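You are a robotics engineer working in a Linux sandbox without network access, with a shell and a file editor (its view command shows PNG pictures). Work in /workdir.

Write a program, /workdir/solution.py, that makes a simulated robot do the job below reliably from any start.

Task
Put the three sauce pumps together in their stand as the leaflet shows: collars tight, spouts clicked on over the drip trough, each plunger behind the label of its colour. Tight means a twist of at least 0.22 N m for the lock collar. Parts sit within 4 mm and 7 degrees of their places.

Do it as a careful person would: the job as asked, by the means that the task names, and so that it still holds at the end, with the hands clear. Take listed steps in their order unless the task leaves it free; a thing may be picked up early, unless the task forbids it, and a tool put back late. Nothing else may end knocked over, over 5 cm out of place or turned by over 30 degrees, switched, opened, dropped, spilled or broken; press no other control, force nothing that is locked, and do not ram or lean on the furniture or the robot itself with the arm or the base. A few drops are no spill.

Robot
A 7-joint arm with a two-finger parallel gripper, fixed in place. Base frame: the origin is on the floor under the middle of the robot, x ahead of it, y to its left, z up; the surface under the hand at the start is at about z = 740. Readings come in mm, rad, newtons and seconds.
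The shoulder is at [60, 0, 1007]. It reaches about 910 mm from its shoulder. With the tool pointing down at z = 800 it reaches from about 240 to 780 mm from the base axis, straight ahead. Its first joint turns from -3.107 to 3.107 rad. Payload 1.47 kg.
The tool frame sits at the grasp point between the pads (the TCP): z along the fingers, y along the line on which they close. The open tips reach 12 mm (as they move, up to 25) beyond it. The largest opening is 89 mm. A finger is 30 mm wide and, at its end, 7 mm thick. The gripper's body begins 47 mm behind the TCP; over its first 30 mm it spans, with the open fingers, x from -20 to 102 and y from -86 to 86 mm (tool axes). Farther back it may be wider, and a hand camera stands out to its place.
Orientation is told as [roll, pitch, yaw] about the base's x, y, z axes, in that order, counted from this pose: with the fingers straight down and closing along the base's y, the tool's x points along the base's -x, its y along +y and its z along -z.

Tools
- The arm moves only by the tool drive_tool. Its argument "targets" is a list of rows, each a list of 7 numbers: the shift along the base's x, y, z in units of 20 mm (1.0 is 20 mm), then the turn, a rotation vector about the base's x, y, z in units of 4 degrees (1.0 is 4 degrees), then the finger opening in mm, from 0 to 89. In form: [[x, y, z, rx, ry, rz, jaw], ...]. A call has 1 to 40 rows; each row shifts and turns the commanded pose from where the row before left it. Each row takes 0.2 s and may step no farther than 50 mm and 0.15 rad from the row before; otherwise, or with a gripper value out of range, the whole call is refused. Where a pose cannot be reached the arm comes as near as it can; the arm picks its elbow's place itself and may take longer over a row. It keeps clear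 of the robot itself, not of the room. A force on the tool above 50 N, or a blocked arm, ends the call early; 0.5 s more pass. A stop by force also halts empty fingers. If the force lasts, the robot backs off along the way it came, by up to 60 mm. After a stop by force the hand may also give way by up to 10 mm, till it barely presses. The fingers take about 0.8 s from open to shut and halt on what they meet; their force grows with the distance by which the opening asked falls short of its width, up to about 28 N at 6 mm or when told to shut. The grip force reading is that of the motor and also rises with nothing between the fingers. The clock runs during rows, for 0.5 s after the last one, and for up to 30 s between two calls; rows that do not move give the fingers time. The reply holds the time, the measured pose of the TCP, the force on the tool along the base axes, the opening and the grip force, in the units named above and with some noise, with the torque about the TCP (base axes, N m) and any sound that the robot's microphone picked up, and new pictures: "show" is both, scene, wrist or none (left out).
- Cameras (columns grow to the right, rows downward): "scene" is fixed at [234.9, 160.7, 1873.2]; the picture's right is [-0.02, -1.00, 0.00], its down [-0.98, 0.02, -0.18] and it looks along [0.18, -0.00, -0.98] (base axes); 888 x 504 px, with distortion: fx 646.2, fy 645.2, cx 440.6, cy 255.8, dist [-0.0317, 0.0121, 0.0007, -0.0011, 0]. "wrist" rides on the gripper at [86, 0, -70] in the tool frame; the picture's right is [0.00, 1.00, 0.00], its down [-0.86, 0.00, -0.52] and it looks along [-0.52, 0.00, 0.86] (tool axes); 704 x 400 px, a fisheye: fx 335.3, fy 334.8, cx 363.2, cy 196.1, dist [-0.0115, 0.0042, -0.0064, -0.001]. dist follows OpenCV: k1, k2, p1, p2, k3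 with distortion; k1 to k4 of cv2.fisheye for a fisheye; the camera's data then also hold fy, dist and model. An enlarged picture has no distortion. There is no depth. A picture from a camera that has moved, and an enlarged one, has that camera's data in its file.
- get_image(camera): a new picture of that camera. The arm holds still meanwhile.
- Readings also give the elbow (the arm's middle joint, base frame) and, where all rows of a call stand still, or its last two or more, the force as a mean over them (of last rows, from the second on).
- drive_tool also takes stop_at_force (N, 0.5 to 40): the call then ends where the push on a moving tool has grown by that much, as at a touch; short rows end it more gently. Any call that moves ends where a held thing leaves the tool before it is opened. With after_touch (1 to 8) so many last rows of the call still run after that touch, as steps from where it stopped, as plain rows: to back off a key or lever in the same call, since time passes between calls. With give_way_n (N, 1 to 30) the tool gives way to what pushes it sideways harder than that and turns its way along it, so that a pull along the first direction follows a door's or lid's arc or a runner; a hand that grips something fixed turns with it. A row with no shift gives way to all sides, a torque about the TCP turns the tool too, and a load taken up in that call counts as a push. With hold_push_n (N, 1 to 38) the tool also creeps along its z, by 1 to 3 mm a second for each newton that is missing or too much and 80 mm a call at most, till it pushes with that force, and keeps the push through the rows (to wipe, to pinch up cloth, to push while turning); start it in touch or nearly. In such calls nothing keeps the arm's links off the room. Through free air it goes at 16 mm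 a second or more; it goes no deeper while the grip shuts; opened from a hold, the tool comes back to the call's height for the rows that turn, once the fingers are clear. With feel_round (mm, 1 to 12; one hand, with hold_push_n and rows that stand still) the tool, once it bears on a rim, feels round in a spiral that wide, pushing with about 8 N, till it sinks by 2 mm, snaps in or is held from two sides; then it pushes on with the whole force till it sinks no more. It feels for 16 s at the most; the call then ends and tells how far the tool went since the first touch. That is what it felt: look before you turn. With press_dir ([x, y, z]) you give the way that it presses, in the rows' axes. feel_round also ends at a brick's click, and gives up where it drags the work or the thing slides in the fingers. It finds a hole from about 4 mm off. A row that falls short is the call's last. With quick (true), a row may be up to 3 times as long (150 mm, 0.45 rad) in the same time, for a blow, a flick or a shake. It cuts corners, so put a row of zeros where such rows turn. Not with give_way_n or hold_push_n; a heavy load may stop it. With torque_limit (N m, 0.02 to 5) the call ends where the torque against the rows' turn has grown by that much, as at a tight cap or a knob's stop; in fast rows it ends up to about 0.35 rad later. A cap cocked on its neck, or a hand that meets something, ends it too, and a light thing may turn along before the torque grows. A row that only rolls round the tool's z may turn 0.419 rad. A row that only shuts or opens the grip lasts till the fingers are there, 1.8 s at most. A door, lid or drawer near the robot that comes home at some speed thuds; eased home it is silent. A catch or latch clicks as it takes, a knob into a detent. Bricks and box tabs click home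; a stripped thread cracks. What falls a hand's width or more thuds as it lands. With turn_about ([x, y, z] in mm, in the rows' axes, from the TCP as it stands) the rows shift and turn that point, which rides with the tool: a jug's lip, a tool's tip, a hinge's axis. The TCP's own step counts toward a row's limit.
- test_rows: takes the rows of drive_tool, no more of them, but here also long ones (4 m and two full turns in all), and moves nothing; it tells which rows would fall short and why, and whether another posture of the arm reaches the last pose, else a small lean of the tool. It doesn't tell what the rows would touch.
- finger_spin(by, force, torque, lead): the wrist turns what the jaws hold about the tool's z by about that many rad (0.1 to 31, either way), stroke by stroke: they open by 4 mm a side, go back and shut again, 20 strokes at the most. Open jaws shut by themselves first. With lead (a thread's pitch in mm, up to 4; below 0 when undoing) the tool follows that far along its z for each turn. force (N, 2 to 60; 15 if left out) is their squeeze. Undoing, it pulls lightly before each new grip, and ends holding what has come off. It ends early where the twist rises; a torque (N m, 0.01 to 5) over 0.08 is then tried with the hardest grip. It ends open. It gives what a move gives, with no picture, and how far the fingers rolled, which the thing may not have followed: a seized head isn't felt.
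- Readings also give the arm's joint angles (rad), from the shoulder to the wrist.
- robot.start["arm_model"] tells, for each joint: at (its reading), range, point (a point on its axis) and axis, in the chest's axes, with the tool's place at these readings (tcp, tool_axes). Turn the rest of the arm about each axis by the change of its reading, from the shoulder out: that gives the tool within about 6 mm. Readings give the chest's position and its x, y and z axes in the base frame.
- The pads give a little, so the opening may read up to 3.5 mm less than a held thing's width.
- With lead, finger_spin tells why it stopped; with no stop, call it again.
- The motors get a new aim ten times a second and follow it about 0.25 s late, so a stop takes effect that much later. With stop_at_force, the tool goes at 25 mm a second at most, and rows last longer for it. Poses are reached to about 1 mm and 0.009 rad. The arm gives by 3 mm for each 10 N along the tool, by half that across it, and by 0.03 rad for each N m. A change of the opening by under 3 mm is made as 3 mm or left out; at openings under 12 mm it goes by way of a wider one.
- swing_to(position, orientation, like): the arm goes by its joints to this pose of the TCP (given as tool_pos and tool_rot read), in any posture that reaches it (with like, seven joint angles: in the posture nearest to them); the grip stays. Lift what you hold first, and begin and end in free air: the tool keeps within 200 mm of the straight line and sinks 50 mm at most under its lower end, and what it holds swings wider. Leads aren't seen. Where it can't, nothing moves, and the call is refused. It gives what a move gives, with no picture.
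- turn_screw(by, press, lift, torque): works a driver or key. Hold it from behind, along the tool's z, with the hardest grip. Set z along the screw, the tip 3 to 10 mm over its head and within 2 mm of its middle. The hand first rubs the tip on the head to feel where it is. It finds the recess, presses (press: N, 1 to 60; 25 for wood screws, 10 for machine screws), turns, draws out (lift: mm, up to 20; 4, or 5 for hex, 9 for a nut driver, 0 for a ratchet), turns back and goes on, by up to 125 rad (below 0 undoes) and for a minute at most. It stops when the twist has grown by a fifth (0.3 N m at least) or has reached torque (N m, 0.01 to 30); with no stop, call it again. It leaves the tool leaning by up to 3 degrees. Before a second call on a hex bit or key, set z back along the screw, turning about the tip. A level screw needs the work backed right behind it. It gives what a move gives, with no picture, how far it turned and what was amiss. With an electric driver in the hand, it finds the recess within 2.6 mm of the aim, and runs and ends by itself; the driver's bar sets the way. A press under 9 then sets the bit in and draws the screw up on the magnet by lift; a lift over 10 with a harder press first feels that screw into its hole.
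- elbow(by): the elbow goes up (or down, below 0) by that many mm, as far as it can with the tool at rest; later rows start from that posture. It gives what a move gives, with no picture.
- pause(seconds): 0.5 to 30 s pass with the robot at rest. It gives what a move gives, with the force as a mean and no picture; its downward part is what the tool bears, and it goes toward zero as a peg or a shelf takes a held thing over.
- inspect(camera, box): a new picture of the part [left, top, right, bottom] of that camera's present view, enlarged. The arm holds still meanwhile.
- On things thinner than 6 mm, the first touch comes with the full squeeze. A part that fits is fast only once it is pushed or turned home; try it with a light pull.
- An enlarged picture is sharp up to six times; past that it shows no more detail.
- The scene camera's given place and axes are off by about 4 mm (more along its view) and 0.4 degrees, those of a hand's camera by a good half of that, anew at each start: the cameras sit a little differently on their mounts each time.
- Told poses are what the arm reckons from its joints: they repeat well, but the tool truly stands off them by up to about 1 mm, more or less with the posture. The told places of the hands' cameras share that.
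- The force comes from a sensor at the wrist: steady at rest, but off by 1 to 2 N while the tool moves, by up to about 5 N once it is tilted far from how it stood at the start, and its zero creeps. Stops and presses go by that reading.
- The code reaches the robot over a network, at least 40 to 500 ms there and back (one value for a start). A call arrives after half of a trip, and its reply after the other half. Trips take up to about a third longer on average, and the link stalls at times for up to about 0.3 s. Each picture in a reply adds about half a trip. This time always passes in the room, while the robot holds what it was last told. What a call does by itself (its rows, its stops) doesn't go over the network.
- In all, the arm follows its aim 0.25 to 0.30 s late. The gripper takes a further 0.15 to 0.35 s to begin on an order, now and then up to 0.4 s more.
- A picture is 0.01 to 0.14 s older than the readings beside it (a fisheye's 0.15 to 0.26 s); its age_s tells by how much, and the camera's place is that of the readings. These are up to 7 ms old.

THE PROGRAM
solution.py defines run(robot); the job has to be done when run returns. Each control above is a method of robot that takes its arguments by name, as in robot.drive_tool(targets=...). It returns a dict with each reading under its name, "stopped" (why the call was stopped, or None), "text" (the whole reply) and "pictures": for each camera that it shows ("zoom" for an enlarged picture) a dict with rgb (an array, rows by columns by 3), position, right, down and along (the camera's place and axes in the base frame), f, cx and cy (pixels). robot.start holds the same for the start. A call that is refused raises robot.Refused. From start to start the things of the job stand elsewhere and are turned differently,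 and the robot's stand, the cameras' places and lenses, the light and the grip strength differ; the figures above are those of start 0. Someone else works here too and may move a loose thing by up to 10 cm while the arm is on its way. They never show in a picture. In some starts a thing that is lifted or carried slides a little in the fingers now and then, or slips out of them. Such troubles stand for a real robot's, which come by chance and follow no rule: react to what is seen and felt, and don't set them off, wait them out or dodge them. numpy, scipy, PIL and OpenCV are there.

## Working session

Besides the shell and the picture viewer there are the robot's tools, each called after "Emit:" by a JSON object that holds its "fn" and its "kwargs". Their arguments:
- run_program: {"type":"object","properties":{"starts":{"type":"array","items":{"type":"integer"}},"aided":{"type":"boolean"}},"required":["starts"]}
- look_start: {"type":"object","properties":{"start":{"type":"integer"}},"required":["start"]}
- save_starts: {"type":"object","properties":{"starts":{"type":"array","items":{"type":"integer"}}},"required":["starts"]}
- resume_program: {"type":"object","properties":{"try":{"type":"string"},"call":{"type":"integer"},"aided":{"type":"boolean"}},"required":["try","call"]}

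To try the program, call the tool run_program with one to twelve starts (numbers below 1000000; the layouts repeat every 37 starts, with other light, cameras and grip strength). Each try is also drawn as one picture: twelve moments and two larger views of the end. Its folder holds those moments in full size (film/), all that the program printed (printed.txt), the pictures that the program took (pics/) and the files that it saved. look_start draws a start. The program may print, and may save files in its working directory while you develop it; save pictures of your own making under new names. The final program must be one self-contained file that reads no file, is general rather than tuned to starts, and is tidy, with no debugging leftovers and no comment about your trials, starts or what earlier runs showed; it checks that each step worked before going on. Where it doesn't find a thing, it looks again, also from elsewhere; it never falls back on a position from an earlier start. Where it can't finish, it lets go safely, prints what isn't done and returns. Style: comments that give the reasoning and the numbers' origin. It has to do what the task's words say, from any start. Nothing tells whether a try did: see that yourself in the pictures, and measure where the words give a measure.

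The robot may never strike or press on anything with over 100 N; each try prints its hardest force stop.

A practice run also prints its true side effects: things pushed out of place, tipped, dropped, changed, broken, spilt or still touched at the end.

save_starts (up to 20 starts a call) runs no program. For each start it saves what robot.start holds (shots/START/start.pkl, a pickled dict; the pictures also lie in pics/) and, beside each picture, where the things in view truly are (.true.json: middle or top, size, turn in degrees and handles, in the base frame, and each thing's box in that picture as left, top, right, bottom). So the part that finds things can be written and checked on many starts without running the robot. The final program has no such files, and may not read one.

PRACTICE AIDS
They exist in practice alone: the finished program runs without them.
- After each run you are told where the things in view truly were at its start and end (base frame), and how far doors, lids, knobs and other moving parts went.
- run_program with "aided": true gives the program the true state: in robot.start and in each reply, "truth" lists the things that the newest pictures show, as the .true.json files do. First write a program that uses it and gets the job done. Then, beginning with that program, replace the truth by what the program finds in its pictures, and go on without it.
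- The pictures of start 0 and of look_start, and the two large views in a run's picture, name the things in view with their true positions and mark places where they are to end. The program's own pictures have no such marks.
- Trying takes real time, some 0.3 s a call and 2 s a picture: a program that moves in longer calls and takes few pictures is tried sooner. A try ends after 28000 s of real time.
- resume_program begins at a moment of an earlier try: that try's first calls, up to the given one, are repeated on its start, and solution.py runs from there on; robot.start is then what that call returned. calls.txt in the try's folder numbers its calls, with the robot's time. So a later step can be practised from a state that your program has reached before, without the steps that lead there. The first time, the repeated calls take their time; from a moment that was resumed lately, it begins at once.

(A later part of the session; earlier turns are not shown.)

Emit:
{"fn": "run_program", "kwargs": {"starts": [155,156,158,161,162,163,165,166,168,169,171,174]}}

```text
start 155: the program ran to its end; ended at 1062 s after 508 calls; force stops 0; side effects: none; picture: runs/018_start155/film.png
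truly, at the start (base frame, mm): sauce stand middle [365.0, 329.0, 759.0], turned -41.0 degrees; sauce jar middle [129.0, 656.0, 803.0], turned -45.0 degrees; sauce jar middle [191.0, 594.0, 803.0], turned -45.0 degrees; sauce jar middle [253.0, 532.0, 803.0], turned -45.0 degrees; pump lid middle [85.0, 488.0, 761.0], turned -45.0 degrees; pump lid middle [-17.0, 556.0, 761.0], turned -26.0 degrees; pump barrel middle [590.0, 261.0, 812.0], turned -45.0 degrees; red plunger middle [552.0, 223.0, 794.0], turned -45.0 degrees; pump barrel middle [634.0, 217.0, 812.0], turned -45.0 degrees; yellow plunger middle [596.0, 179.0, 794.0], turned -45.0 degrees; pump lid middle [147.0, 426.0, 761.0], turned -45.0 degrees; pump barrel middle [734.0, 210.0, 804.0], turned 179.0 degrees; brown plunger middle [640.0, 135.0, 794.0], turned -45.0 degrees; drip trough middle [645.0, 34.0, 758.0], turned 45.0 degrees; lock collar middle [424.0, 95.0, 756.0], turned -45.0 degrees; pump spout middle [490.0, 160.0, 776.0], turned -45.0 degrees
truly, at the end (base frame, mm): sauce stand middle [365.0, 329.0, 759.0], turned -41.0 degrees; sauce jar middle [322.0, 416.0, 803.0], turned -41.0 degrees; sauce jar middle [388.0, 355.0, 803.0], turned -41.0 degrees; sauce jar middle [457.0, 297.0, 803.0], turned -41.0 degrees; pump lid middle [322.0, 416.0, 864.0], turned -40.0 degrees; pump lid middle [388.0, 355.0, 864.0], turned -40.0 degrees; pump barrel middle [334.0, 430.0, 830.0], turned -12.0 degrees; red plunger middle [334.0, 431.0, 891.0], turned 5.0 degrees; pump barrel middle [399.0, 370.0, 830.0], turned -11.0 degrees; yellow plunger middle [399.0, 370.0, 891.0], turned -10.0 degrees; pump lid middle [457.0, 297.0, 864.0], turned -40.0 degrees; pump barrel middle [469.0, 311.0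, 830.0], turned -164.0 degrees; brown plunger middle [470.0, 311.0, 891.0], turned -26.0 degrees; drip trough middle [308.0, 266.0, 758.0], turned 139.0 degrees; lock collar middle [469.0, 311.0, 878.0], turned -36.0 degrees; pump spout middle [409.0, 240.0, 895.0], turned -40.0 degrees
The three pumps are put together.

start 156: the program ran to its end; ended at 1029 s after 503 calls; force stops 0; side effects: none; picture: runs/018_start156/film.png
truly, at the start (base frame, mm): sauce stand middle [403.0, 376.0, 759.0], turned -43.0 degrees; sauce jar middle [191.0, 701.0, 803.0], turned -45.0 degrees; sauce jar middle [280.0, 666.0, 803.0], turned 118.0 degrees; sauce jar middle [316.0, 577.0, 803.0], turned -45.0 degrees; pump lid middle [148.0, 532.0, 761.0], turned -45.0 degrees; pump lid middle [85.0, 594.0, 761.0], turned -45.0 degrees; pump barrel middle [809.0, 212.0, 804.0], turned -16.0 degrees; red plunger middle [588.0, 258.0, 794.0], turned -45.0 degrees; pump barrel middle [670.0, 253.0, 812.0], turned -45.0 degrees; yellow plunger middle [631.0, 214.0, 794.0], turned -45.0 degrees; pump lid middle [211.0, 470.0, 761.0], turned -45.0 degrees; pump barrel middle [713.0, 209.0, 812.0], turned -45.0 degrees; brown plunger middle [675.0, 171.0, 794.0], turned -45.0 degrees; drip trough middle [680.0, 69.0, 758.0], turned 45.0 degrees; lock collar middle [460.0, 130.0, 756.0], turned -45.0 degrees; pump spout middle [525.0, 195.0, 776.0], turned -45.0 degrees
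truly, at the end (base frame, mm): sauce stand middle [403.0, 376.0, 759.0], turned -43.0 degrees; sauce jar middle [363.0, 464.0, 803.0], turned -42.0 degrees; sauce jar middle [427.0, 401.0, 803.0], turned 137.0 degrees; sauce jar middle [495.0, 340.0, 803.0], turned -43.0 degrees; pump lid middle [427.0, 401.0, 864.0], turned -43.0 degrees; pump lid middle [363.0, 465.0, 864.0], turned -42.0 degrees; pump barrel middle [508.0, 354.0, 830.0], turned -31.0 degrees; red plunger middle [374.0, 479.0, 891.0], turned 9.0 degrees; pump barrel middle [374.0, 479.0, 830.0], turned -11.0 degrees; yellow plunger middle [440.0, 414.0, 891.0], turned -8.0 degrees; pump lid middle [495.0, 341.0, 864.0], turned -43.0 degrees; pump barrel middle [440.0, 414.0, 830.0], turned -14.0 degrees; brown plunger middle [508.0, 354.0, 891.0], turned -30.0 degrees; drip trough middle [345.0, 315.0, 758.0], turned 137.0 degrees; lock collar middle [375.0, 478.0, 878.0], turned 7.0 degrees; pump spout middle [376.0, 347.0, 895.0], turned -44.0 degrees
The three pumps are put together.

start 158: the program ran to its end; ended at 1135 s after 554 calls; force stops 0; side effects: none; picture: runs/018_start158/film.png
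truly, at the start (base frame, mm): sauce stand middle [331.0, 360.0, 759.0], turned -51.0 degrees; sauce jar middle [129.0, 738.0, 803.0], turned 164.0 degrees; sauce jar middle [162.0, 634.0, 803.0], turned -45.0 degrees; sauce jar middle [225.0, 572.0, 803.0], turned -45.0 degrees; pump lid middle [56.0, 527.0, 761.0], turned -45.0 degrees; pump lid middle [-6.0, 589.0, 761.0], turned -45.0 degrees; pump barrel middle [555.0, 296.0, 812.0], turned -45.0 degrees; red plunger middle [517.0, 258.0, 794.0], turned -45.0 degrees; pump barrel middle [599.0, 253.0, 812.0], turned -45.0 degrees; yellow plunger middle [561.0, 214.0, 794.0], turned -45.0 degrees; pump lid middle [119.0, 466.0, 761.0], turned -45.0 degrees; pump barrel middle [706.0, 262.0, 804.0], turned -164.0 degrees; brown plunger middle [605.0, 171.0, 794.0], turned -45.0 degrees; drip trough middle [610.0, 69.0, 758.0], turned 45.0 degrees; lock collar middle [389.0, 130.0, 756.0], turned -45.0 degrees; pump spout middle [454.0, 195.0, 776.0], turned -45.0 degrees
truly, at the end (base frame, mm): sauce stand middle [331.0, 360.0, 759.0], turned -51.0 degrees; sauce jar middle [359.0, 382.0, 803.0], turned 129.0 degrees; sauce jar middle [304.0, 452.0, 803.0], turned -51.0 degrees; sauce jar middle [416.0, 312.0, 803.0], turned -51.0 degrees; pump lid middle [359.0, 382.0, 864.0], turned -50.0 degrees; pump lid middle [305.0, 452.0, 864.0], turned -51.0 degrees; pump barrel middle [319.0, 464.0, 830.0], turned -19.0 degrees; red plunger middle [319.0, 464.0, 891.0], turned -17.0 degrees; pump barrel middle [373.0, 393.0, 830.0], turned -22.0 degrees; yellow plunger middle [373.0, 393.0, 891.0], turned -7.0 degrees; pump lid middle [417.0, 312.0, 864.0], turned -51.0 degrees; pump barrel middle [432.0,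 323.0, 830.0], turned -140.0 degrees; brown plunger middle [432.0, 324.0, 891.0], turned -20.0 degrees; drip trough middle [265.0, 308.0, 758.0], turned 129.0 degrees; lock collar middle [431.0, 323.0, 878.0], turned -31.0 degrees; pump spout middle [360.0, 265.0, 895.0], turned -51.0 degrees
Trying again: the drip trough slipped out of the fingers.
Trying again: the jar slipped out of the fingers.
The three pumps are put together.

start 161: the program ran to its end; ended at 1266 s after 556 calls; force stops 0; side effects: none; picture: runs/018_start161/film.png
truly, at the start (base frame, mm): sauce stand middle [453.0, 23.0, 759.0], turned -94.0 degrees; sauce jar middle [553.0, 435.0, 803.0], turned -83.0 degrees; sauce jar middle [517.0, 337.0, 803.0], turned -86.0 degrees; sauce jar middle [523.0, 249.0, 803.0], turned -86.0 degrees; pump lid middle [368.0, 327.0, 761.0], turned -86.0 degrees; pump lid middle [362.0, 415.0, 761.0], turned -86.0 degrees; pump barrel middle [552.0, -183.0, 812.0], turned -90.0 degrees; red plunger middle [498.0, -183.0, 794.0], turned -90.0 degrees; pump barrel middle [605.0, -307.0, 804.0], turned 177.0 degrees; yellow plunger middle [498.0, -245.0, 794.0], turned -90.0 degrees; pump lid middle [374.0, 239.0, 761.0], turned -86.0 degrees; pump barrel middle [631.0, -370.0, 804.0], turned -108.0 degrees; brown plunger middle [498.0, -307.0, 794.0], turned -90.0 degrees; drip trough middle [430.0, -382.0, 758.0], turned 0.0 degrees; lock collar middle [317.0, -183.0, 756.0], turned -90.0 degrees; pump spout middle [409.0, -183.0, 776.0], turned -90.0 degrees
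truly, at the end (base frame, mm): sauce stand middle [453.0, 23.0, 759.0], turned -94.0 degrees; sauce jar middle [497.0, 110.0, 803.0], turned -93.0 degrees; sauce jar middle [490.0, 20.0, 803.0], turned -94.0 degrees; sauce jar middle [483.0, -70.0, 803.0], turned -94.0 degrees; pump lid middle [483.0, -71.0, 864.0], turned -94.0 degrees; pump lid middle [489.0, 20.0, 864.0], turned -93.0 degrees; pump barrel middle [507.0, 20.0, 830.0], turned -77.0 degrees; red plunger middle [515.0, 109.0, 891.0], turned -48.0 degrees; pump barrel middle [514.0, 109.0, 830.0], turned -140.0 degrees; yellow plunger middle [508.0, 19.0, 891.0], turned -64.0 degrees; pump lid middle [497.0, 110.0, 864.0], turned -93.0 degrees; pump barrel middle [501.0, -71.0, 830.0], turned -84.0 degrees; brown plunger middle [501.0, -71.0, 891.0], turned -57.0 degrees; drip trough middle [370.0, 29.0, 758.0], turned 86.0 degrees; lock collar middle [501.0, -72.0, 878.0], turned -106.0 degrees; pump spout middle [408.0, -66.0, 895.0], turned -94.0 degrees
Trying again: the fingers did not close on the collar.
Trying again: there is no way to take hold of the collar.
The three pumps are put together.

start 162: the program ran to its end; ended at 1142 s after 506 calls; force stops 0; side effects: none; picture: runs/018_start162/film.png
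truly, at the start (base frame, mm): sauce stand middle [364.0, 329.0, 759.0], turned -45.0 degrees; sauce jar middle [126.0, 663.0, 803.0], turned -46.0 degrees; sauce jar middle [187.0, 599.0, 803.0], turned -46.0 degrees; sauce jar middle [248.0, 536.0, 803.0], turned -46.0 degrees; pump lid middle [78.0, 496.0, 761.0], turned -46.0 degrees; pump lid middle [18.0, 560.0, 761.0], turned -46.0 degrees; pump barrel middle [590.0, 261.0, 812.0], turned -45.0 degrees; red plunger middle [552.0, 223.0, 794.0], turned -45.0 degrees; pump barrel middle [730.0, 25.0, 804.0], turned -132.0 degrees; yellow plunger middle [596.0, 179.0, 794.0], turned -45.0 degrees; pump lid middle [116.0, 393.0, 761.0], turned -35.0 degrees; pump barrel middle [761.0, 191.0, 804.0], turned -46.0 degrees; brown plunger middle [640.0, 135.0, 794.0], turned -45.0 degrees; drip trough middle [645.0, 34.0, 758.0], turned 45.0 degrees; lock collar middle [399.0, 95.0, 756.0], turned 59.0 degrees; pump spout middle [489.0, 160.0, 776.0], turned -45.0 degrees
truly, at the end (base frame, mm): sauce stand middle [364.0, 329.0, 759.0], turned -45.0 degrees; sauce jar middle [326.0, 417.0, 803.0], turned -44.0 degrees; sauce jar middle [390.0, 355.0, 803.0], turned -44.0 degrees; sauce jar middle [453.0, 290.0, 803.0], turned -44.0 degrees; pump lid middle [453.0, 289.0, 864.0], turned -44.0 degrees; pump lid middle [326.0, 417.0, 864.0], turned -44.0 degrees; pump barrel middle [338.0, 430.0, 830.0], turned -14.0 degrees; red plunger middle [339.0, 430.0, 891.0], turned 0.0 degrees; pump barrel middle [403.0, 367.0, 830.0], turned -86.0 degrees; yellow plunger middle [402.0, 367.0, 891.0], turned -13.0 degrees; pump lid middle [390.0, 354.0, 864.0], turned -44.0 degrees; pump barrel middle [466.0, 301.0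, 830.0], turned -31.0 degrees; brown plunger middle [466.0, 301.0, 891.0], turned -34.0 degrees; drip trough middle [305.0, 268.0, 758.0], turned -45.0 degrees; lock collar middle [466.0, 302.0, 878.0], turned 111.0 degrees; pump spout middle [401.0, 235.0, 895.0], turned -44.0 degrees
The three pumps are put together.

start 163: the program ran to its end; ended at 1492 s after 614 calls; force stops 0; side effects: none; picture: runs/018_start163/film.png
truly, at the start (base frame, mm): sauce stand middle [310.0, 389.0, 759.0], turned -45.0 degrees; sauce jar middle [102.0, 794.0, 801.0], turned -59.0 degrees; sauce jar middle [110.0, 662.0, 803.0], turned -42.0 degrees; sauce jar middle [175.0, 603.0, 803.0], turned -42.0 degrees; pump lid middle [9.0, 551.0, 761.0], turned -42.0 degrees; pump lid middle [-56.0, 610.0, 761.0], turned -42.0 degrees; pump barrel middle [520.0, 332.0, 812.0], turned -45.0 degrees; red plunger middle [481.0, 294.0, 794.0], turned -45.0 degrees; pump barrel middle [712.0, 319.0, 804.0], turned 103.0 degrees; yellow plunger middle [525.0, 250.0, 794.0], turned -45.0 degrees; pump lid middle [75.0, 492.0, 761.0], turned -42.0 degrees; pump barrel middle [641.0, 261.0, 804.0], turned 118.0 degrees; brown plunger middle [569.0, 206.0, 794.0], turned -45.0 degrees; drip trough middle [585.0, 110.0, 758.0], turned 42.0 degrees; lock collar middle [354.0, 166.0, 756.0], turned -45.0 degrees; pump spout middle [419.0, 231.0, 776.0], turned -45.0 degrees
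truly, at the end (base frame, mm): sauce stand middle [310.0, 389.0, 759.0], turned -45.0 degrees; sauce jar middle [272.0, 477.0, 803.0], turned -44.0 degrees; sauce jar middle [336.0, 414.0, 803.0], turned -44.0 degrees; sauce jar middle [400.0, 352.0, 803.0], turned -44.0 degrees; pump lid middle [336.0, 414.0, 864.0], turned -44.0 degrees; pump lid middle [272.0, 476.0, 864.0], turned -44.0 degrees; pump barrel middle [284.0, 488.0, 830.0], turned -14.0 degrees; red plunger middle [284.0, 489.0, 891.0], turned -27.0 degrees; pump barrel middle [412.0, 365.0, 830.0], turned 120.0 degrees; yellow plunger middle [349.0, 427.0, 891.0], turned -16.0 degrees; pump lid middle [400.0, 352.0, 864.0], turned -44.0 degrees; pump barrel middle [348.0, 427.0, 830.0], turned 149.0 degrees; brown plunger middle [413.0, 366.0, 891.0], turned -14.0 degrees; drip trough middle [252.0, 330.0, 758.0], turned 135.0 degrees; lock collar middle [413.0, 365.0, 878.0], turned -39.0 degrees; pump spout middle [349.0, 298.0, 895.0], turned -44.0 degrees
Trying again: the fingers stopped 7 mm short of the lid.
Trying again: the barrel slipped out of the fingers.
Trying again: the barrel slipped out of the fingers.
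The three pumps are put together.

start 165: the program ran to its end; ended at 1052 s after 514 calls; force stops 0; side effects: none; picture: runs/018_start165/film.png
truly, at the start (base frame, mm): sauce stand middle [438.0, 18.0, 759.0], turned -89.0 degrees; sauce jar middle [575.0, 436.0, 803.0], turned -63.0 degrees; sauce jar middle [522.0, 337.0, 803.0], turned -85.0 degrees; sauce jar middle [539.0, 239.0, 803.0], turned -49.0 degrees; pump lid middle [372.0, 325.0, 761.0], turned -85.0 degrees; pump lid middle [365.0, 413.0, 761.0], turned -85.0 degrees; pump barrel middle [552.0, -183.0, 812.0], turned -90.0 degrees; red plunger middle [498.0, -183.0, 794.0], turned -90.0 degrees; pump barrel middle [635.0, -319.0, 804.0], turned 73.0 degrees; yellow plunger middle [498.0, -245.0, 794.0], turned -90.0 degrees; pump lid middle [338.0, 223.0, 761.0], turned 97.0 degrees; pump barrel middle [552.0, -307.0, 812.0], turned -90.0 degrees; brown plunger middle [498.0, -307.0, 794.0], turned -90.0 degrees; drip trough middle [430.0, -382.0, 758.0], turned 0.0 degrees; lock collar middle [317.0, -183.0, 756.0], turned -90.0 degrees; pump spout middle [409.0, -183.0, 776.0], turned -90.0 degrees
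truly, at the end (base frame, mm): sauce stand middle [438.0, 18.0, 759.0], turned -89.0 degrees; sauce jar middle [476.0, -71.0, 803.0], turned -88.0 degrees; sauce jar middle [473.0, 109.0, 803.0], turned -88.0 degrees; sauce jar middle [474.0, 19.0, 803.0], turned -88.0 degrees; pump lid middle [476.0, -70.0, 864.0], turned -88.0 degrees; pump lid middle [473.0, 19.0, 864.0], turned -87.0 degrees; pump barrel middle [494.0, -70.0, 830.0], turned -88.0 degrees; red plunger middle [491.0, 110.0, 891.0], turned -41.0 degrees; pump barrel middle [491.0, 21.0, 830.0], turned 106.0 degrees; yellow plunger middle [491.0, 21.0, 891.0], turned -57.0 degrees; pump lid middle [473.0, 109.0, 864.0], turned -87.0 degrees; pump barrel middle [491.0, 110.0, 830.0], turned -43.0 degrees; brown plunger middle [494.0, -70.0, 891.0], turned -70.0 degrees; drip trough middle [356.0, 18.0, 758.0], turned 91.0 degrees; lock collar middle [494.0, -69.0, 878.0], turned -67.0 degrees; pump spout middle [402.0, -72.0, 895.0], turned -88.0 degrees
The three pumps are put together.

start 166: the program ran to its end; ended at 1304 s after 599 calls; force stops 0; side effects: none; picture: runs/018_start166/film.png
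truly, at the start (base frame, mm): sauce stand middle [483.0, 142.0, 759.0], turned -89.0 degrees; sauce jar middle [553.0, 529.0, 803.0], turned -88.0 degrees; sauce jar middle [601.0, 445.0, 803.0], turned -80.0 degrees; sauce jar middle [558.0, 352.0, 803.0], turned -88.0 degrees; pump lid middle [405.0, 436.0, 761.0], turned -88.0 degrees; pump lid middle [403.0, 524.0, 761.0], turned -88.0 degrees; pump barrel middle [602.0, -83.0, 812.0], turned -90.0 degrees; red plunger middle [548.0, -83.0, 794.0], turned -90.0 degrees; pump barrel middle [684.0, -220.0, 804.0], turned 139.0 degrees; yellow plunger middle [548.0, -145.0, 794.0], turned -90.0 degrees; pump lid middle [408.0, 347.0, 761.0], turned -88.0 degrees; pump barrel middle [602.0, -207.0, 812.0], turned -90.0 degrees; brown plunger middle [548.0, -207.0, 794.0], turned -90.0 degrees; drip trough middle [480.0, -282.0, 758.0], turned 0.0 degrees; lock collar middle [367.0, -83.0, 756.0], turned -90.0 degrees; pump spout middle [459.0, -83.0, 776.0], turned -90.0 degrees
truly, at the end (base frame, mm): sauce stand middle [483.0, 142.0, 759.0], turned -89.0 degrees; sauce jar middle [518.0, 233.0, 803.0], turned -88.0 degrees; sauce jar middle [518.0, 143.0, 803.0], turned -89.0 degrees; sauce jar middle [519.0, 53.0, 803.0], turned -89.0 degrees; pump lid middle [518.0, 143.0, 864.0], turned -89.0 degrees; pump lid middle [519.0, 234.0, 864.0], turned -88.0 degrees; pump barrel middle [536.0, 52.0, 830.0], turned -73.0 degrees; red plunger middle [537.0, 235.0, 891.0], turned -47.0 degrees; pump barrel middle [537.0, 235.0, 830.0], turned -174.0 degrees; yellow plunger middle [537.0, 144.0, 891.0], turned -57.0 degrees; pump lid middle [519.0, 53.0, 864.0], turned -89.0 degrees; pump barrel middle [537.0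, 143.0, 830.0], turned -58.0 degrees; brown plunger middle [536.0, 52.0, 891.0], turned -58.0 degrees; drip trough middle [400.0, 142.0, 758.0], turned 91.0 degrees; lock collar middle [536.0, 144.0, 878.0], turned -39.0 degrees; pump spout middle [444.0, 51.0, 895.0], turned -87.0 degrees
Trying again: the jar slipped out of the fingers.
Trying again: the collar slipped out of the fingers.
The three pumps are put together.

start 168: the program ran to its end; ended at 1386 s after 583 calls; force stops 0; side effects: none; picture: runs/018_start168/film.png
truly, at the start (base frame, mm): sauce stand middle [399.0, 364.0, 759.0], turned -45.0 degrees; sauce jar middle [143.0, 680.0, 803.0], turned -38.0 degrees; sauce jar middle [215.0, 618.0, 803.0], turned -44.0 degrees; sauce jar middle [297.0, 588.0, 803.0], turned 145.0 degrees; pump lid middle [111.0, 510.0, 761.0], turned -44.0 degrees; pump lid middle [48.0, 571.0, 761.0], turned -44.0 degrees; pump barrel middle [675.0, 282.0, 812.0], turned -26.0 degrees; red plunger middle [588.0, 258.0, 794.0], turned -45.0 degrees; pump barrel middle [745.0, 52.0, 804.0], turned -29.0 degrees; yellow plunger middle [631.0, 214.0, 794.0], turned -45.0 degrees; pump lid middle [175.0, 448.0, 761.0], turned -44.0 degrees; pump barrel middle [713.0, 209.0, 812.0], turned -45.0 degrees; brown plunger middle [675.0, 171.0, 794.0], turned -45.0 degrees; drip trough middle [680.0, 69.0, 758.0], turned 45.0 degrees; lock collar middle [437.0, 133.0, 756.0], turned 80.0 degrees; pump spout middle [525.0, 195.0, 776.0], turned -45.0 degrees
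truly, at the end (base frame, mm): sauce stand middle [399.0, 364.0, 759.0], turned -45.0 degrees; sauce jar middle [362.0, 454.0, 803.0], turned -45.0 degrees; sauce jar middle [490.0, 326.0, 803.0], turned -45.0 degrees; sauce jar middle [426.0, 390.0, 803.0], turned 135.0 degrees; pump lid middle [426.0, 389.0, 864.0], turned -45.0 degrees; pump lid middle [363.0, 454.0, 864.0], turned -44.0 degrees; red plunger middle [376.0, 468.0, 891.0], turned 2.0 degrees; pump barrel middle [503.0, 339.0, 830.0], turned 1.0 degrees; yellow plunger middle [440.0, 402.0, 891.0], turned -15.0 degrees; pump lid middle [491.0, 326.0, 864.0], turned -45.0 degrees; pump barrel middle [440.0, 402.0, 830.0], turned -18.0 degrees; brown plunger middle [504.0, 339.0, 891.0], turned -23.0 degrees; drip trough middle [339.0, 305.0, 758.0], turned 135.0 degrees; lock collar middle [375.0, 467.0, 878.0], turned 117.0 degrees; pump spout middle [439.0, 273.0, 895.0], turned -44.0 degrees; lock collar middle [439.0, 402.0, 878.0], turned -11.0 degrees
Trying again: the jar slipped out of the fingers.
Trying again: the lid slipped out of the fingers.
Trying again: the lid slipped out of the fingers.
Trying again: the barrel slipped out of the fingers.
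The three pumps are put together.

start 169: the program ran to its end; ended at 1271 s after 568 calls; force stops 0; side effects: none; picture: runs/018_start169/film.png
truly, at the start (base frame, mm): sauce stand middle [326.0, 432.0, 759.0], turned -47.0 degrees; sauce jar middle [132.0, 801.0, 803.0], turned -147.0 degrees; sauce jar middle [169.0, 684.0, 803.0], turned -43.0 degrees; sauce jar middle [227.0, 637.0, 803.0], turned -43.0 degrees; pump lid middle [60.0, 589.0, 761.0], turned -43.0 degrees; pump lid middle [-35.0, 642.0, 761.0], turned 173.0 degrees; pump barrel middle [555.0, 367.0, 812.0], turned -45.0 degrees; red plunger middle [517.0, 329.0, 794.0], turned -45.0 degrees; pump barrel middle [627.0, 325.0, 812.0], turned -177.0 degrees; yellow plunger middle [561.0, 285.0, 794.0], turned -45.0 degrees; pump lid middle [124.0, 528.0, 761.0], turned -43.0 degrees; pump barrel middle [769.0, 242.0, 804.0], turned 81.0 degrees; brown plunger middle [605.0, 241.0, 794.0], turned -45.0 degrees; drip trough middle [609.0, 140.0, 758.0], turned 45.0 degrees; lock collar middle [389.0, 201.0, 756.0], turned -45.0 degrees; pump spout middle [454.0, 266.0, 776.0], turned -45.0 degrees
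truly, at the end (base frame, mm): sauce stand middle [326.0, 432.0, 759.0], turned -47.0 degrees; sauce jar middle [292.0, 521.0, 803.0], turned 133.0 degrees; sauce jar middle [352.0, 455.0, 803.0], turned -47.0 degrees; sauce jar middle [414.0, 391.0, 803.0], turned -46.0 degrees; pump lid middle [352.0, 455.0, 864.0], turned -47.0 degrees; pump lid middle [292.0, 521.0, 864.0], turned -47.0 degrees; pump barrel middle [304.0, 534.0, 830.0], turned 1.0 degrees; red plunger middle [305.0, 534.0, 891.0], turned -29.0 degrees; pump barrel middle [365.0, 467.0, 830.0], turned -146.0 degrees; yellow plunger middle [365.0, 468.0, 891.0], turned -17.0 degrees; pump lid middle [414.0, 392.0, 864.0], turned -46.0 degrees; pump barrel middle [427.0, 404.0, 830.0], turned 109.0 degrees; brown plunger middle [428.0, 405.0, 891.0], turned -33.0 degrees; drip trough middle [264.0, 375.0, 758.0], turned 133.0 degrees; lock collar middle [427.0, 404.0, 878.0], turned -70.0 degrees; pump spout middle [361.0, 340.0, 895.0], turned -46.0 degrees
Trying again: the fingers stopped 4 mm short of the jar.
Trying again: the fingers stopped 4 mm short of the jar.
Trying again: the fingers stopped 4 mm short of the jar.
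Trying again: the fingers stopped 4 mm short of the jar.
The three pumps are put together.

start 171: the program ran to its end; ended at 1025 s after 507 calls; force stops 0; side effects: none; picture: runs/018_start171/film.png
truly, at the start (base frame, mm): sauce stand middle [364.0, 400.0, 759.0], turned -45.0 degrees; sauce jar middle [132.0, 794.0, 803.0], turned 154.0 degrees; sauce jar middle [186.0, 690.0, 803.0], turned -41.0 degrees; sauce jar middle [252.0, 632.0, 803.0], turned -41.0 degrees; pump lid middle [87.0, 577.0, 761.0], turned -41.0 degrees; pump lid middle [20.0, 635.0, 761.0], turned -41.0 degrees; pump barrel middle [743.0, 280.0, 804.0], turned -55.0 degrees; red plunger middle [552.0, 294.0, 794.0], turned -45.0 degrees; pump barrel middle [634.0, 288.0, 812.0], turned -45.0 degrees; yellow plunger middle [596.0, 250.0, 794.0], turned -45.0 degrees; pump lid middle [162.0, 489.0, 761.0], turned -53.0 degrees; pump barrel middle [678.0, 244.0, 812.0], turned -45.0 degrees; brown plunger middle [640.0, 206.0, 794.0], turned -45.0 degrees; drip trough middle [645.0, 105.0, 758.0], turned 45.0 degrees; lock collar middle [410.0, 173.0, 756.0], turned 37.0 degrees; pump spout middle [489.0, 231.0, 776.0], turned -45.0 degrees
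truly, at the end (base frame, mm): sauce stand middle [364.0, 400.0, 759.0], turned -45.0 degrees; sauce jar middle [326.0, 488.0, 803.0], turned 135.0 degrees; sauce jar middle [391.0, 425.0, 803.0], turned -45.0 degrees; sauce jar middle [454.0, 362.0, 803.0], turned -44.0 degrees; pump lid middle [454.0, 362.0, 864.0], turned -44.0 degrees; pump lid middle [327.0, 488.0, 864.0], turned -45.0 degrees; pump barrel middle [467.0, 376.0, 830.0], turned -19.0 degrees; red plunger middle [339.0, 501.0, 891.0], turned -28.0 degrees; pump barrel middle [403.0, 438.0, 830.0], turned -30.0 degrees; yellow plunger middle [403.0, 439.0, 891.0], turned -17.0 degrees; pump lid middle [391.0, 425.0, 864.0], turned -44.0 degrees; pump barrel middle [339.0, 500.0, 830.0], turned 1.0 degrees; brown plunger middle [467.0, 376.0, 891.0], turned -15.0 degrees; drip trough middle [304.0, 341.0, 758.0], turned 135.0 degrees; lock collar middle [404.0, 438.0, 878.0], turned 61.0 degrees; pump spout middle [403.0, 309.0, 895.0], turned -44.0 degrees
The three pumps are put together.

start 174: the program ran to its end; ended at 1281 s after 540 calls; force stops 0; side effects: none; picture: runs/018_start174/film.png
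truly, at the start (base frame, mm): sauce stand middle [491.0, 127.0, 759.0], turned -86.0 degrees; sauce jar middle [555.0, 523.0, 803.0], turned -90.0 degrees; sauce jar middle [555.0, 435.0, 803.0], turned -90.0 degrees; sauce jar middle [555.0, 347.0, 803.0], turned -90.0 degrees; pump lid middle [405.0, 435.0, 761.0], turned -90.0 degrees; pump lid middle [405.0, 523.0, 761.0], turned -90.0 degrees; pump barrel middle [560.0, -337.0, 804.0], turned 57.0 degrees; red plunger middle [548.0, -83.0, 794.0], turned -90.0 degrees; pump barrel middle [678.0, -239.0, 804.0], turned -178.0 degrees; yellow plunger middle [548.0, -145.0, 794.0], turned -90.0 degrees; pump lid middle [405.0, 347.0, 761.0], turned -90.0 degrees; pump barrel middle [602.0, -207.0, 812.0], turned -90.0 degrees; brown plunger middle [548.0, -207.0, 794.0], turned -90.0 degrees; drip trough middle [480.0, -282.0, 758.0], turned 0.0 degrees; lock collar middle [367.0, -83.0, 756.0], turned -90.0 degrees; pump spout middle [459.0, -83.0, 776.0], turned -90.0 degrees
truly, at the end (base frame, mm): sauce stand middle [491.0, 127.0, 759.0], turned -86.0 degrees; sauce jar middle [522.0, 219.0, 803.0], turned -86.0 degrees; sauce jar middle [528.0, 129.0, 803.0], turned -86.0 degrees; sauce jar middle [534.0, 39.0, 803.0], turned -86.0 degrees; pump lid middle [529.0, 129.0, 864.0], turned -86.0 degrees; pump lid middle [522.0, 219.0, 864.0], turned -85.0 degrees; pump barrel middle [540.0, 220.0, 830.0], turned 107.0 degrees; red plunger middle [541.0, 220.0, 891.0], turned -69.0 degrees; pump barrel middle [553.0, 39.0, 830.0], turned -162.0 degrees; yellow plunger middle [547.0, 130.0, 891.0], turned -56.0 degrees; pump lid middle [534.0, 38.0, 864.0], turned -86.0 degrees; pump barrel middle [547.0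, 129.0, 830.0], turned -55.0 degrees; brown plunger middle [553.0, 39.0, 891.0], turned -69.0 degrees; drip trough middle [408.0, 122.0, 758.0], turned 94.0 degrees; lock collar middle [552.0, 40.0, 878.0], turned -111.0 degrees; pump spout middle [460.0, 33.0, 895.0], turned -86.0 degrees
The three pumps are put together.
```

```bash
cd /workdir; cp solution.py dev/solution_018.py; rm -rf dev/src_018; cp -r src dev/src_018; ls runs/018_start155 runs/018_start155/film; for s in 155 156 158 161 162 163 165 166 168 169 171 174; do echo == $s; grep -E "spun|labels|END|stand \[" runs/018_start$s/log.txt | cut -c1-170; done
```

```text
runs/018_start155:
calls.txt
film
film.png
log.txt
looks.pkl
pics
printed.txt
solution.py

runs/018_start155/film:
00_0s.png
01_35s.png
02_104s.png
03_134s.png
04_169s.png
05_211s.png
06_295s.png
07_366s.png
08_455s.png
09_617s.png
10_945s.png
11_1062s.png
== 155
[16 p4] found stand [363.5, 328.5, 758.8] 0.13 1.21
[35 p7] stand [296.5, 389.1, 740.1] 48.71 0.58 first [-0.2, -0.4, -1.5] fix [-0.0, 0.9, -1.2] [2.1, -0.5, 0.8]
[35 p7] stand [364.1, 329.7, 740.1] 48.71 0.77 first [-0.2, -0.6, -1.1] fix [0.1, 0.6, -0.9] [1.8, -0.7, 0.5]
[35 p7] stand [432.0, 270.3, 740.1] 48.78 0.6 first [-0.1, -0.4, -1.6] fix [0.4, 1.2, -1.5] [2.7, -0.9, 0.1]
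[35 p7] labels ['red', 'yellow', 'brown'] [0.30000001192092896, 7.800000190734863, 3.299999952316284]
[586 p52] spun 12.71 [2.1, 0.0, -4.8] the twist at the wrist rose to the torque asked for
[699 p56] spun 12.53 [0.6, -1.3, -4.3] the twist at the wrist rose to the torque asked for
[808 p60] spun 12.97 [0.7, 1.1, -4.9] the twist at the wrist rose to the torque asked for
[1062 p87] END 83.25
== 156
[20 p4] found stand [401.7, 377.7, 759.1] 0.22 1.23
[37 p7] stand [336.9, 439.0, 740.6] 46.69 0.61 first [0.5, -0.5, -0.6] fix [0.6, 0.1, -0.9] [0.4, 0.3, -1.3]
[37 p7] stand [402.4, 377.3, 740.4] 46.65 0.79 first [0.5, -0.7, -0.1] fix [0.5, -0.7, -0.3] [-0.4, 0.2, -1.1]
[37 p7] stand [468.1, 315.5, 740.6] 46.72 0.6 first [0.5, -0.5, -0.7] fix [0.4, 0.0, -1.0] [0.5, 0.4, -0.6]
[37 p7] labels ['red', 'yellow', 'brown'] [0.30000001192092896, 7.699999809265137, 3.5]
[564 p51] spun 12.46 [0.3, -0.6, -4.8] the twist at the wrist rose to the torque asked for
[676 p55] spun 12.72 [0.6, -1.4, -5.6] the twist at the wrist rose to the torque asked for
[787 p59] spun 12.55 [1.1, 0.3, -4.3] the twist at the wrist rose to the torque asked for
[1029 p86] END 81.72
== 158
[26 p6] found stand [333.9, 360.4, 757.8] 0.08 1.19
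[47 p9] stand [278.0, 431.9, 740.3] 38.5 0.54 first [-0.6, -0.8, -3.0] fix [-0.5, -0.6, -2.8] [0.2, -0.3, -0.0]
[47 p9] stand [334.2, 361.5, 740.4] 38.55 0.73 first [-0.5, -1.1, -2.6] fix [-0.1, -0.6, -2.7] [0.1, -0.8, -0.4]
[47 p9] stand [390.6, 291.1, 740.2] 38.7 0.57 first [-0.5, -1.0, -2.9] fix [0.3, -0.1, -3.4] [1.0, -1.1, -0.8]
[47 p9] labels ['red', 'yellow', 'brown'] [0.20000000298023224, 8.5, 3.0]
[664 p63] spun 12.53 [-0.1, -1.0, -4.6] the twist at the wrist rose to the torque asked for
[775 p67] spun 12.53 [-1.8, -1.3, -5.3] the twist at the wrist rose to the torque asked for
[886 p71] spun 12.98 [-1.4, -0.3, -4.3] the twist at the wrist rose to the torque asked for
[1134 p98] END 121.47
== 161
[33 p7] found stand [455.0, 20.7, 759.7] 0.2 1.12
[58 p10] stand [461.9, 112.2, 739.9] -4.04 0.54 first [0.1, -0.5, 2.5] fix [1.8, -1.2, 2.8] [-1.2, -3.1, 0.6]
[58 p10] stand [455.5, 22.3, 739.8] -4.08 0.7 first [0.2, -0.7, 2.9] fix [1.4, -1.6, 2.9] [-1.9, -2.6, 1.3]
[58 p10] stand [449.1, -67.7, 739.9] -4.07 0.54 first [0.2, -0.6, 2.3] fix [1.9, -0.8, 2.3] [-0.9, -3.4, 0.7]
[58 p10] labels ['red', 'yellow', 'brown'] [0.20000000298023224, 8.899999618530273, 3.299999952316284]
[658 p57] spun 12.51 [0.3, 1.2, -4.7] the twist at the wrist rose to the torque asked for
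[777 p61] spun 12.78 [1.0, 1.3, -4.5] the twist at the wrist rose to the torque asked for
[986 p73] spun 12.79 [-0.1, 0.3, -4.7] the twist at the wrist rose to the torque asked for
[1266 p100] END 135.32
== 162
[15 p4] found stand [363.4, 328.4, 759.1] 0.24 1.22
[35 p7] stand [301.2, 394.2, 739.7] 45.07 0.58 first [-0.1, -3.1, 0.4] fix [-2.1, -2.9, 0.7] [0.4, 3.5, 0.6]
[35 p7] stand [364.7, 330.0, 740.1] 45.09 0.79 first [-0.0, -3.2, 0.7] fix [-2.4, -3.8, 0.9] [-1.5, 3.9, 0.7]
[35 p7] stand [429.1, 266.8, 739.4] 45.17 0.6 first [-0.0, -3.0, 0.0] fix [-2.2, -3.4, 0.6] [-0.2, 3.8, 0.7]
[35 p7] labels ['red', 'yellow', 'brown'] [0.30000001192092896, 7.699999809265137, 3.4000000953674316]
[625 p51] spun 12.69 [-0.7, -0.4, -4.1] the twist at the wrist rose to the torque asked for
[744 p55] spun 12.51 [0.3, -0.2, -5.9] the twist at the wrist rose to the torque asked for
[864 p59] spun 12.97 [-0.1, 0.2, -3.7] the twist at the wrist rose to the torque asked for
[1141 p86] END 83.75
== 163
[16 p3] found stand [309.9, 387.7, 759.8] 0.1 1.2
[36 p6] stand [246.7, 454.1, 739.8] 45.09 0.58 first [-0.5, -2.2, 1.3] fix [-0.4, -1.5, 2.1] [1.6, -0.7, 1.1]
[36 p6] stand [310.3, 390.3, 740.2] 45.15 0.77 first [-0.5, -2.6, 1.7] fix [-0.2, -1.8, 2.5] [1.0, -1.0, 0.7]
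[36 p6] stand [374.9, 327.2, 740.0] 45.28 0.58 first [-0.5, -2.2, 1.0] fix [0.3, -0.7, 1.6] [2.9, -1.4, 0.4]
[36 p6] labels ['red', 'yellow', 'brown'] [0.30000001192092896, 7.599999904632568, 3.299999952316284]
[817 p65] spun 12.5 [1.4, -0.9, -4.0] the twist at the wrist rose to the torque asked for
[963 p70] spun 12.69 [1.2, -2.2, -4.4] the twist at the wrist rose to the torque asked for
[1086 p74] spun 12.51 [0.7, -0.2, -4.4] the twist at the wrist rose to the torque asked for
[1491 p109] END 116.77
== 165
[23 p7] found stand [438.0, 20.3, 760.8] 0.39 0.93
[48 p10] stand [437.8, 109.5, 739.8] 1.43 0.56 first [0.8, 0.5, 8.7] fix [0.9, 0.3, 9.3] [-0.0, -0.2, -0.1]
[48 p10] stand [439.9, 19.4, 739.7] 1.39 0.73 first [0.7, 0.2, 9.1] fix [0.6, -0.6, 9.7] [-1.4, 0.4, 0.4]
[48 p10] stand [442.2, -70.8, 739.5] 1.4 0.56 first [0.8, 0.6, 8.5] fix [0.5, -0.0, 9.1] [-0.5, 0.5, 0.7]
[48 p10] labels ['red', 'yellow', 'brown'] [0.20000000298023224, 8.100000381469727, 3.299999952316284]
[583 p54] spun 12.5 [-2.0, -1.3, -5.1] the twist at the wrist rose to the torque asked for
[694 p58] spun 12.5 [-0.3, -0.8, -5.8] the twist at the wrist rose to the torque asked for
[805 p62] spun 12.5 [-0.5, -0.9, -4.0] the twist at the wrist rose to the torque asked for
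[1051 p89] END 96.44
== 166
[18 p5] found stand [484.9, 141.2, 760.1] 0.33 1.22
[38 p8] stand [483.3, 233.9, 739.9] 0.99 0.59 first [-3.5, -0.7, 1.9] fix [-4.6, -0.9, 2.1] [-0.5, 1.7, 0.5]
[38 p8] stand [484.8, 143.7, 739.9] 1.11 0.78 first [-3.5, -0.8, 2.1] fix [-4.8, -1.7, 2.6] [-1.5, 1.7, 0.5]
[38 p8] stand [487.3, 53.3, 739.9] 1.28 0.58 first [-3.5, -0.6, 1.6] fix [-4.4, -0.1, 1.9] [1.1, 1.6, 0.2]
[38 p8] labels ['red', 'yellow', 'brown'] [0.20000000298023224, 7.900000095367432, 3.200000047683716]
[661 p60] spun 12.67 [-0.7, -1.6, -4.5] the twist at the wrist rose to the torque asked for
[826 p69] spun 12.5 [-0.4, 0.3, -5.3] the twist at the wrist rose to the torque asked for
[946 p73] spun 12.93 [-1.5, -1.8, -4.3] the twist at the wrist rose to the torque asked for
[1303 p107] END 359.43
== 168
[17 p4] found stand [400.1, 362.7, 760.0] 0.28 1.12
[38 p7] stand [337.2, 427.6, 740.1] 44.98 0.52 first [-0.8, -0.6, 0.7] fix [-1.4, 0.8, 1.4] [2.6, 1.7, -1.5]
[38 p7] stand [400.9, 363.8, 740.1] 44.98 0.71 first [-0.8, -0.9, 1.2] fix [-1.4, 0.5, 1.6] [2.2, 1.6, -1.2]
[38 p7] stand [464.6, 300.1, 740.3] 44.98 0.54 first [-0.8, -0.6, 0.7] fix [-1.4, 1.4, 0.9] [3.2, 1.6, -1.3]
[38 p7] labels ['red', 'yellow', 'brown'] [0.20000000298023224, 8.399999618530273, 3.4000000953674316]
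[832 p71] spun 12.86 [0.1, 0.2, -5.0] the twist at the wrist rose to the torque asked for
[956 p75] spun 12.67 [-0.5, 2.1, -4.5] the twist at the wrist rose to the torque asked for
[1080 p79] spun 12.5 [-1.1, 2.3, -2.8] the twist at the wrist rose to the torque asked for
[1385 p106] END 102.04
== 169
[26 p6] found stand [325.4, 433.1, 760.3] 0.26 1.17
[52 p9] stand [265.5, 499.7, 740.0] 42.8 0.61 first [1.0, -0.8, 1.8] fix [0.5, -0.1, 2.3] [1.3, 1.3, -1.0]
[52 p9] stand [326.8, 433.7, 740.2] 42.87 0.76 first [1.1, -0.9, 2.1] fix [0.5, 0.3, 2.5] [1.9, 1.4, -1.1]
[52 p9] stand [388.3, 367.5, 740.4] 42.92 0.57 first [1.0, -0.7, 1.5] fix [0.4, 0.8, 1.9] [2.5, 1.5, -0.9]
[52 p9] labels ['red', 'yellow', 'brown'] [0.30000001192092896, 7.900000095367432, 3.5999999046325684]
[761 p73] spun 12.44 [0.3, -0.9, -4.8] the twist at the wrist rose to the torque asked for
[880 p77] spun 12.67 [1.4, -3.1, -2.2] the twist at the wrist rose to the torque asked for
[994 p81] spun 12.51 [-0.5, -0.9, -4.7] the twist at the wrist rose to the torque asked for
[1271 p108] END 123.54
== 171
[16 p4] found stand [366.3, 402.7, 758.9] 0.22 1.23
[34 p7] stand [302.2, 465.0, 739.6] 44.91 0.57 first [0.0, 0.9, -0.5] fix [-0.3, -0.1, -0.6] [-1.9, 0.8, -0.7]
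[34 p7] stand [365.5, 400.8, 739.8] 44.92 0.79 first [0.0, 0.9, -0.5] fix [-0.5, -0.9, -0.1] [-3.2, 0.8, -0.6]
[34 p7] stand [429.8, 337.4, 739.5] 45.02 0.59 first [0.1, 1.1, -1.0] fix [-0.1, 0.5, -1.2] [-0.9, 0.7, -0.5]
[34 p7] labels ['red', 'yellow', 'brown'] [0.30000001192092896, 7.800000190734863, 3.299999952316284]
[562 p51] spun 12.69 [-0.1, 0.3, -4.4] the twist at the wrist rose to the torque asked for
[672 p55] spun 12.72 [1.6, -1.2, -5.6] the twist at the wrist rose to the torque asked for
[781 p59] spun 12.67 [-0.3, -0.4, -3.5] the twist at the wrist rose to the torque asked for
[1024 p86] END 78.34
== 174
[26 p6] found stand [490.2, 126.4, 759.3] 0.35 1.22
[49 p9] stand [486.1, 215.6, 740.1] 3.69 0.58 first [0.6, -1.2, 0.4] fix [0.0, -0.9, 0.6] [0.4, 1.1, -0.1]
[49 p9] stand [492.0, 125.8, 740.1] 3.8 0.78 first [0.6, -1.4, 0.6] fix [0.2, -1.1, 0.8] [0.2, 0.8, -0.5]
[49 p9] stand [498.1, 35.7, 740.4] 3.82 0.59 first [0.6, -1.3, 0.2] fix [-0.1, -0.0, 0.2] [1.8, 1.3, -0.3]
[49 p9] labels ['red', 'yellow', 'brown'] [0.4000000059604645, 9.199999809265137, 3.4000000953674316]
[656 p53] spun 12.5 [-0.8, -0.2, -2.8] the twist at the wrist rose to the torque asked for
[778 p57] spun 12.67 [-0.2, 0.8, -5.3] the twist at the wrist rose to the torque asked for
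[898 p61] spun 12.5 [0.4, 0.8, -4.2] the twist at the wrist rose to the torque asked for
[1280 p95] END 104.74
```

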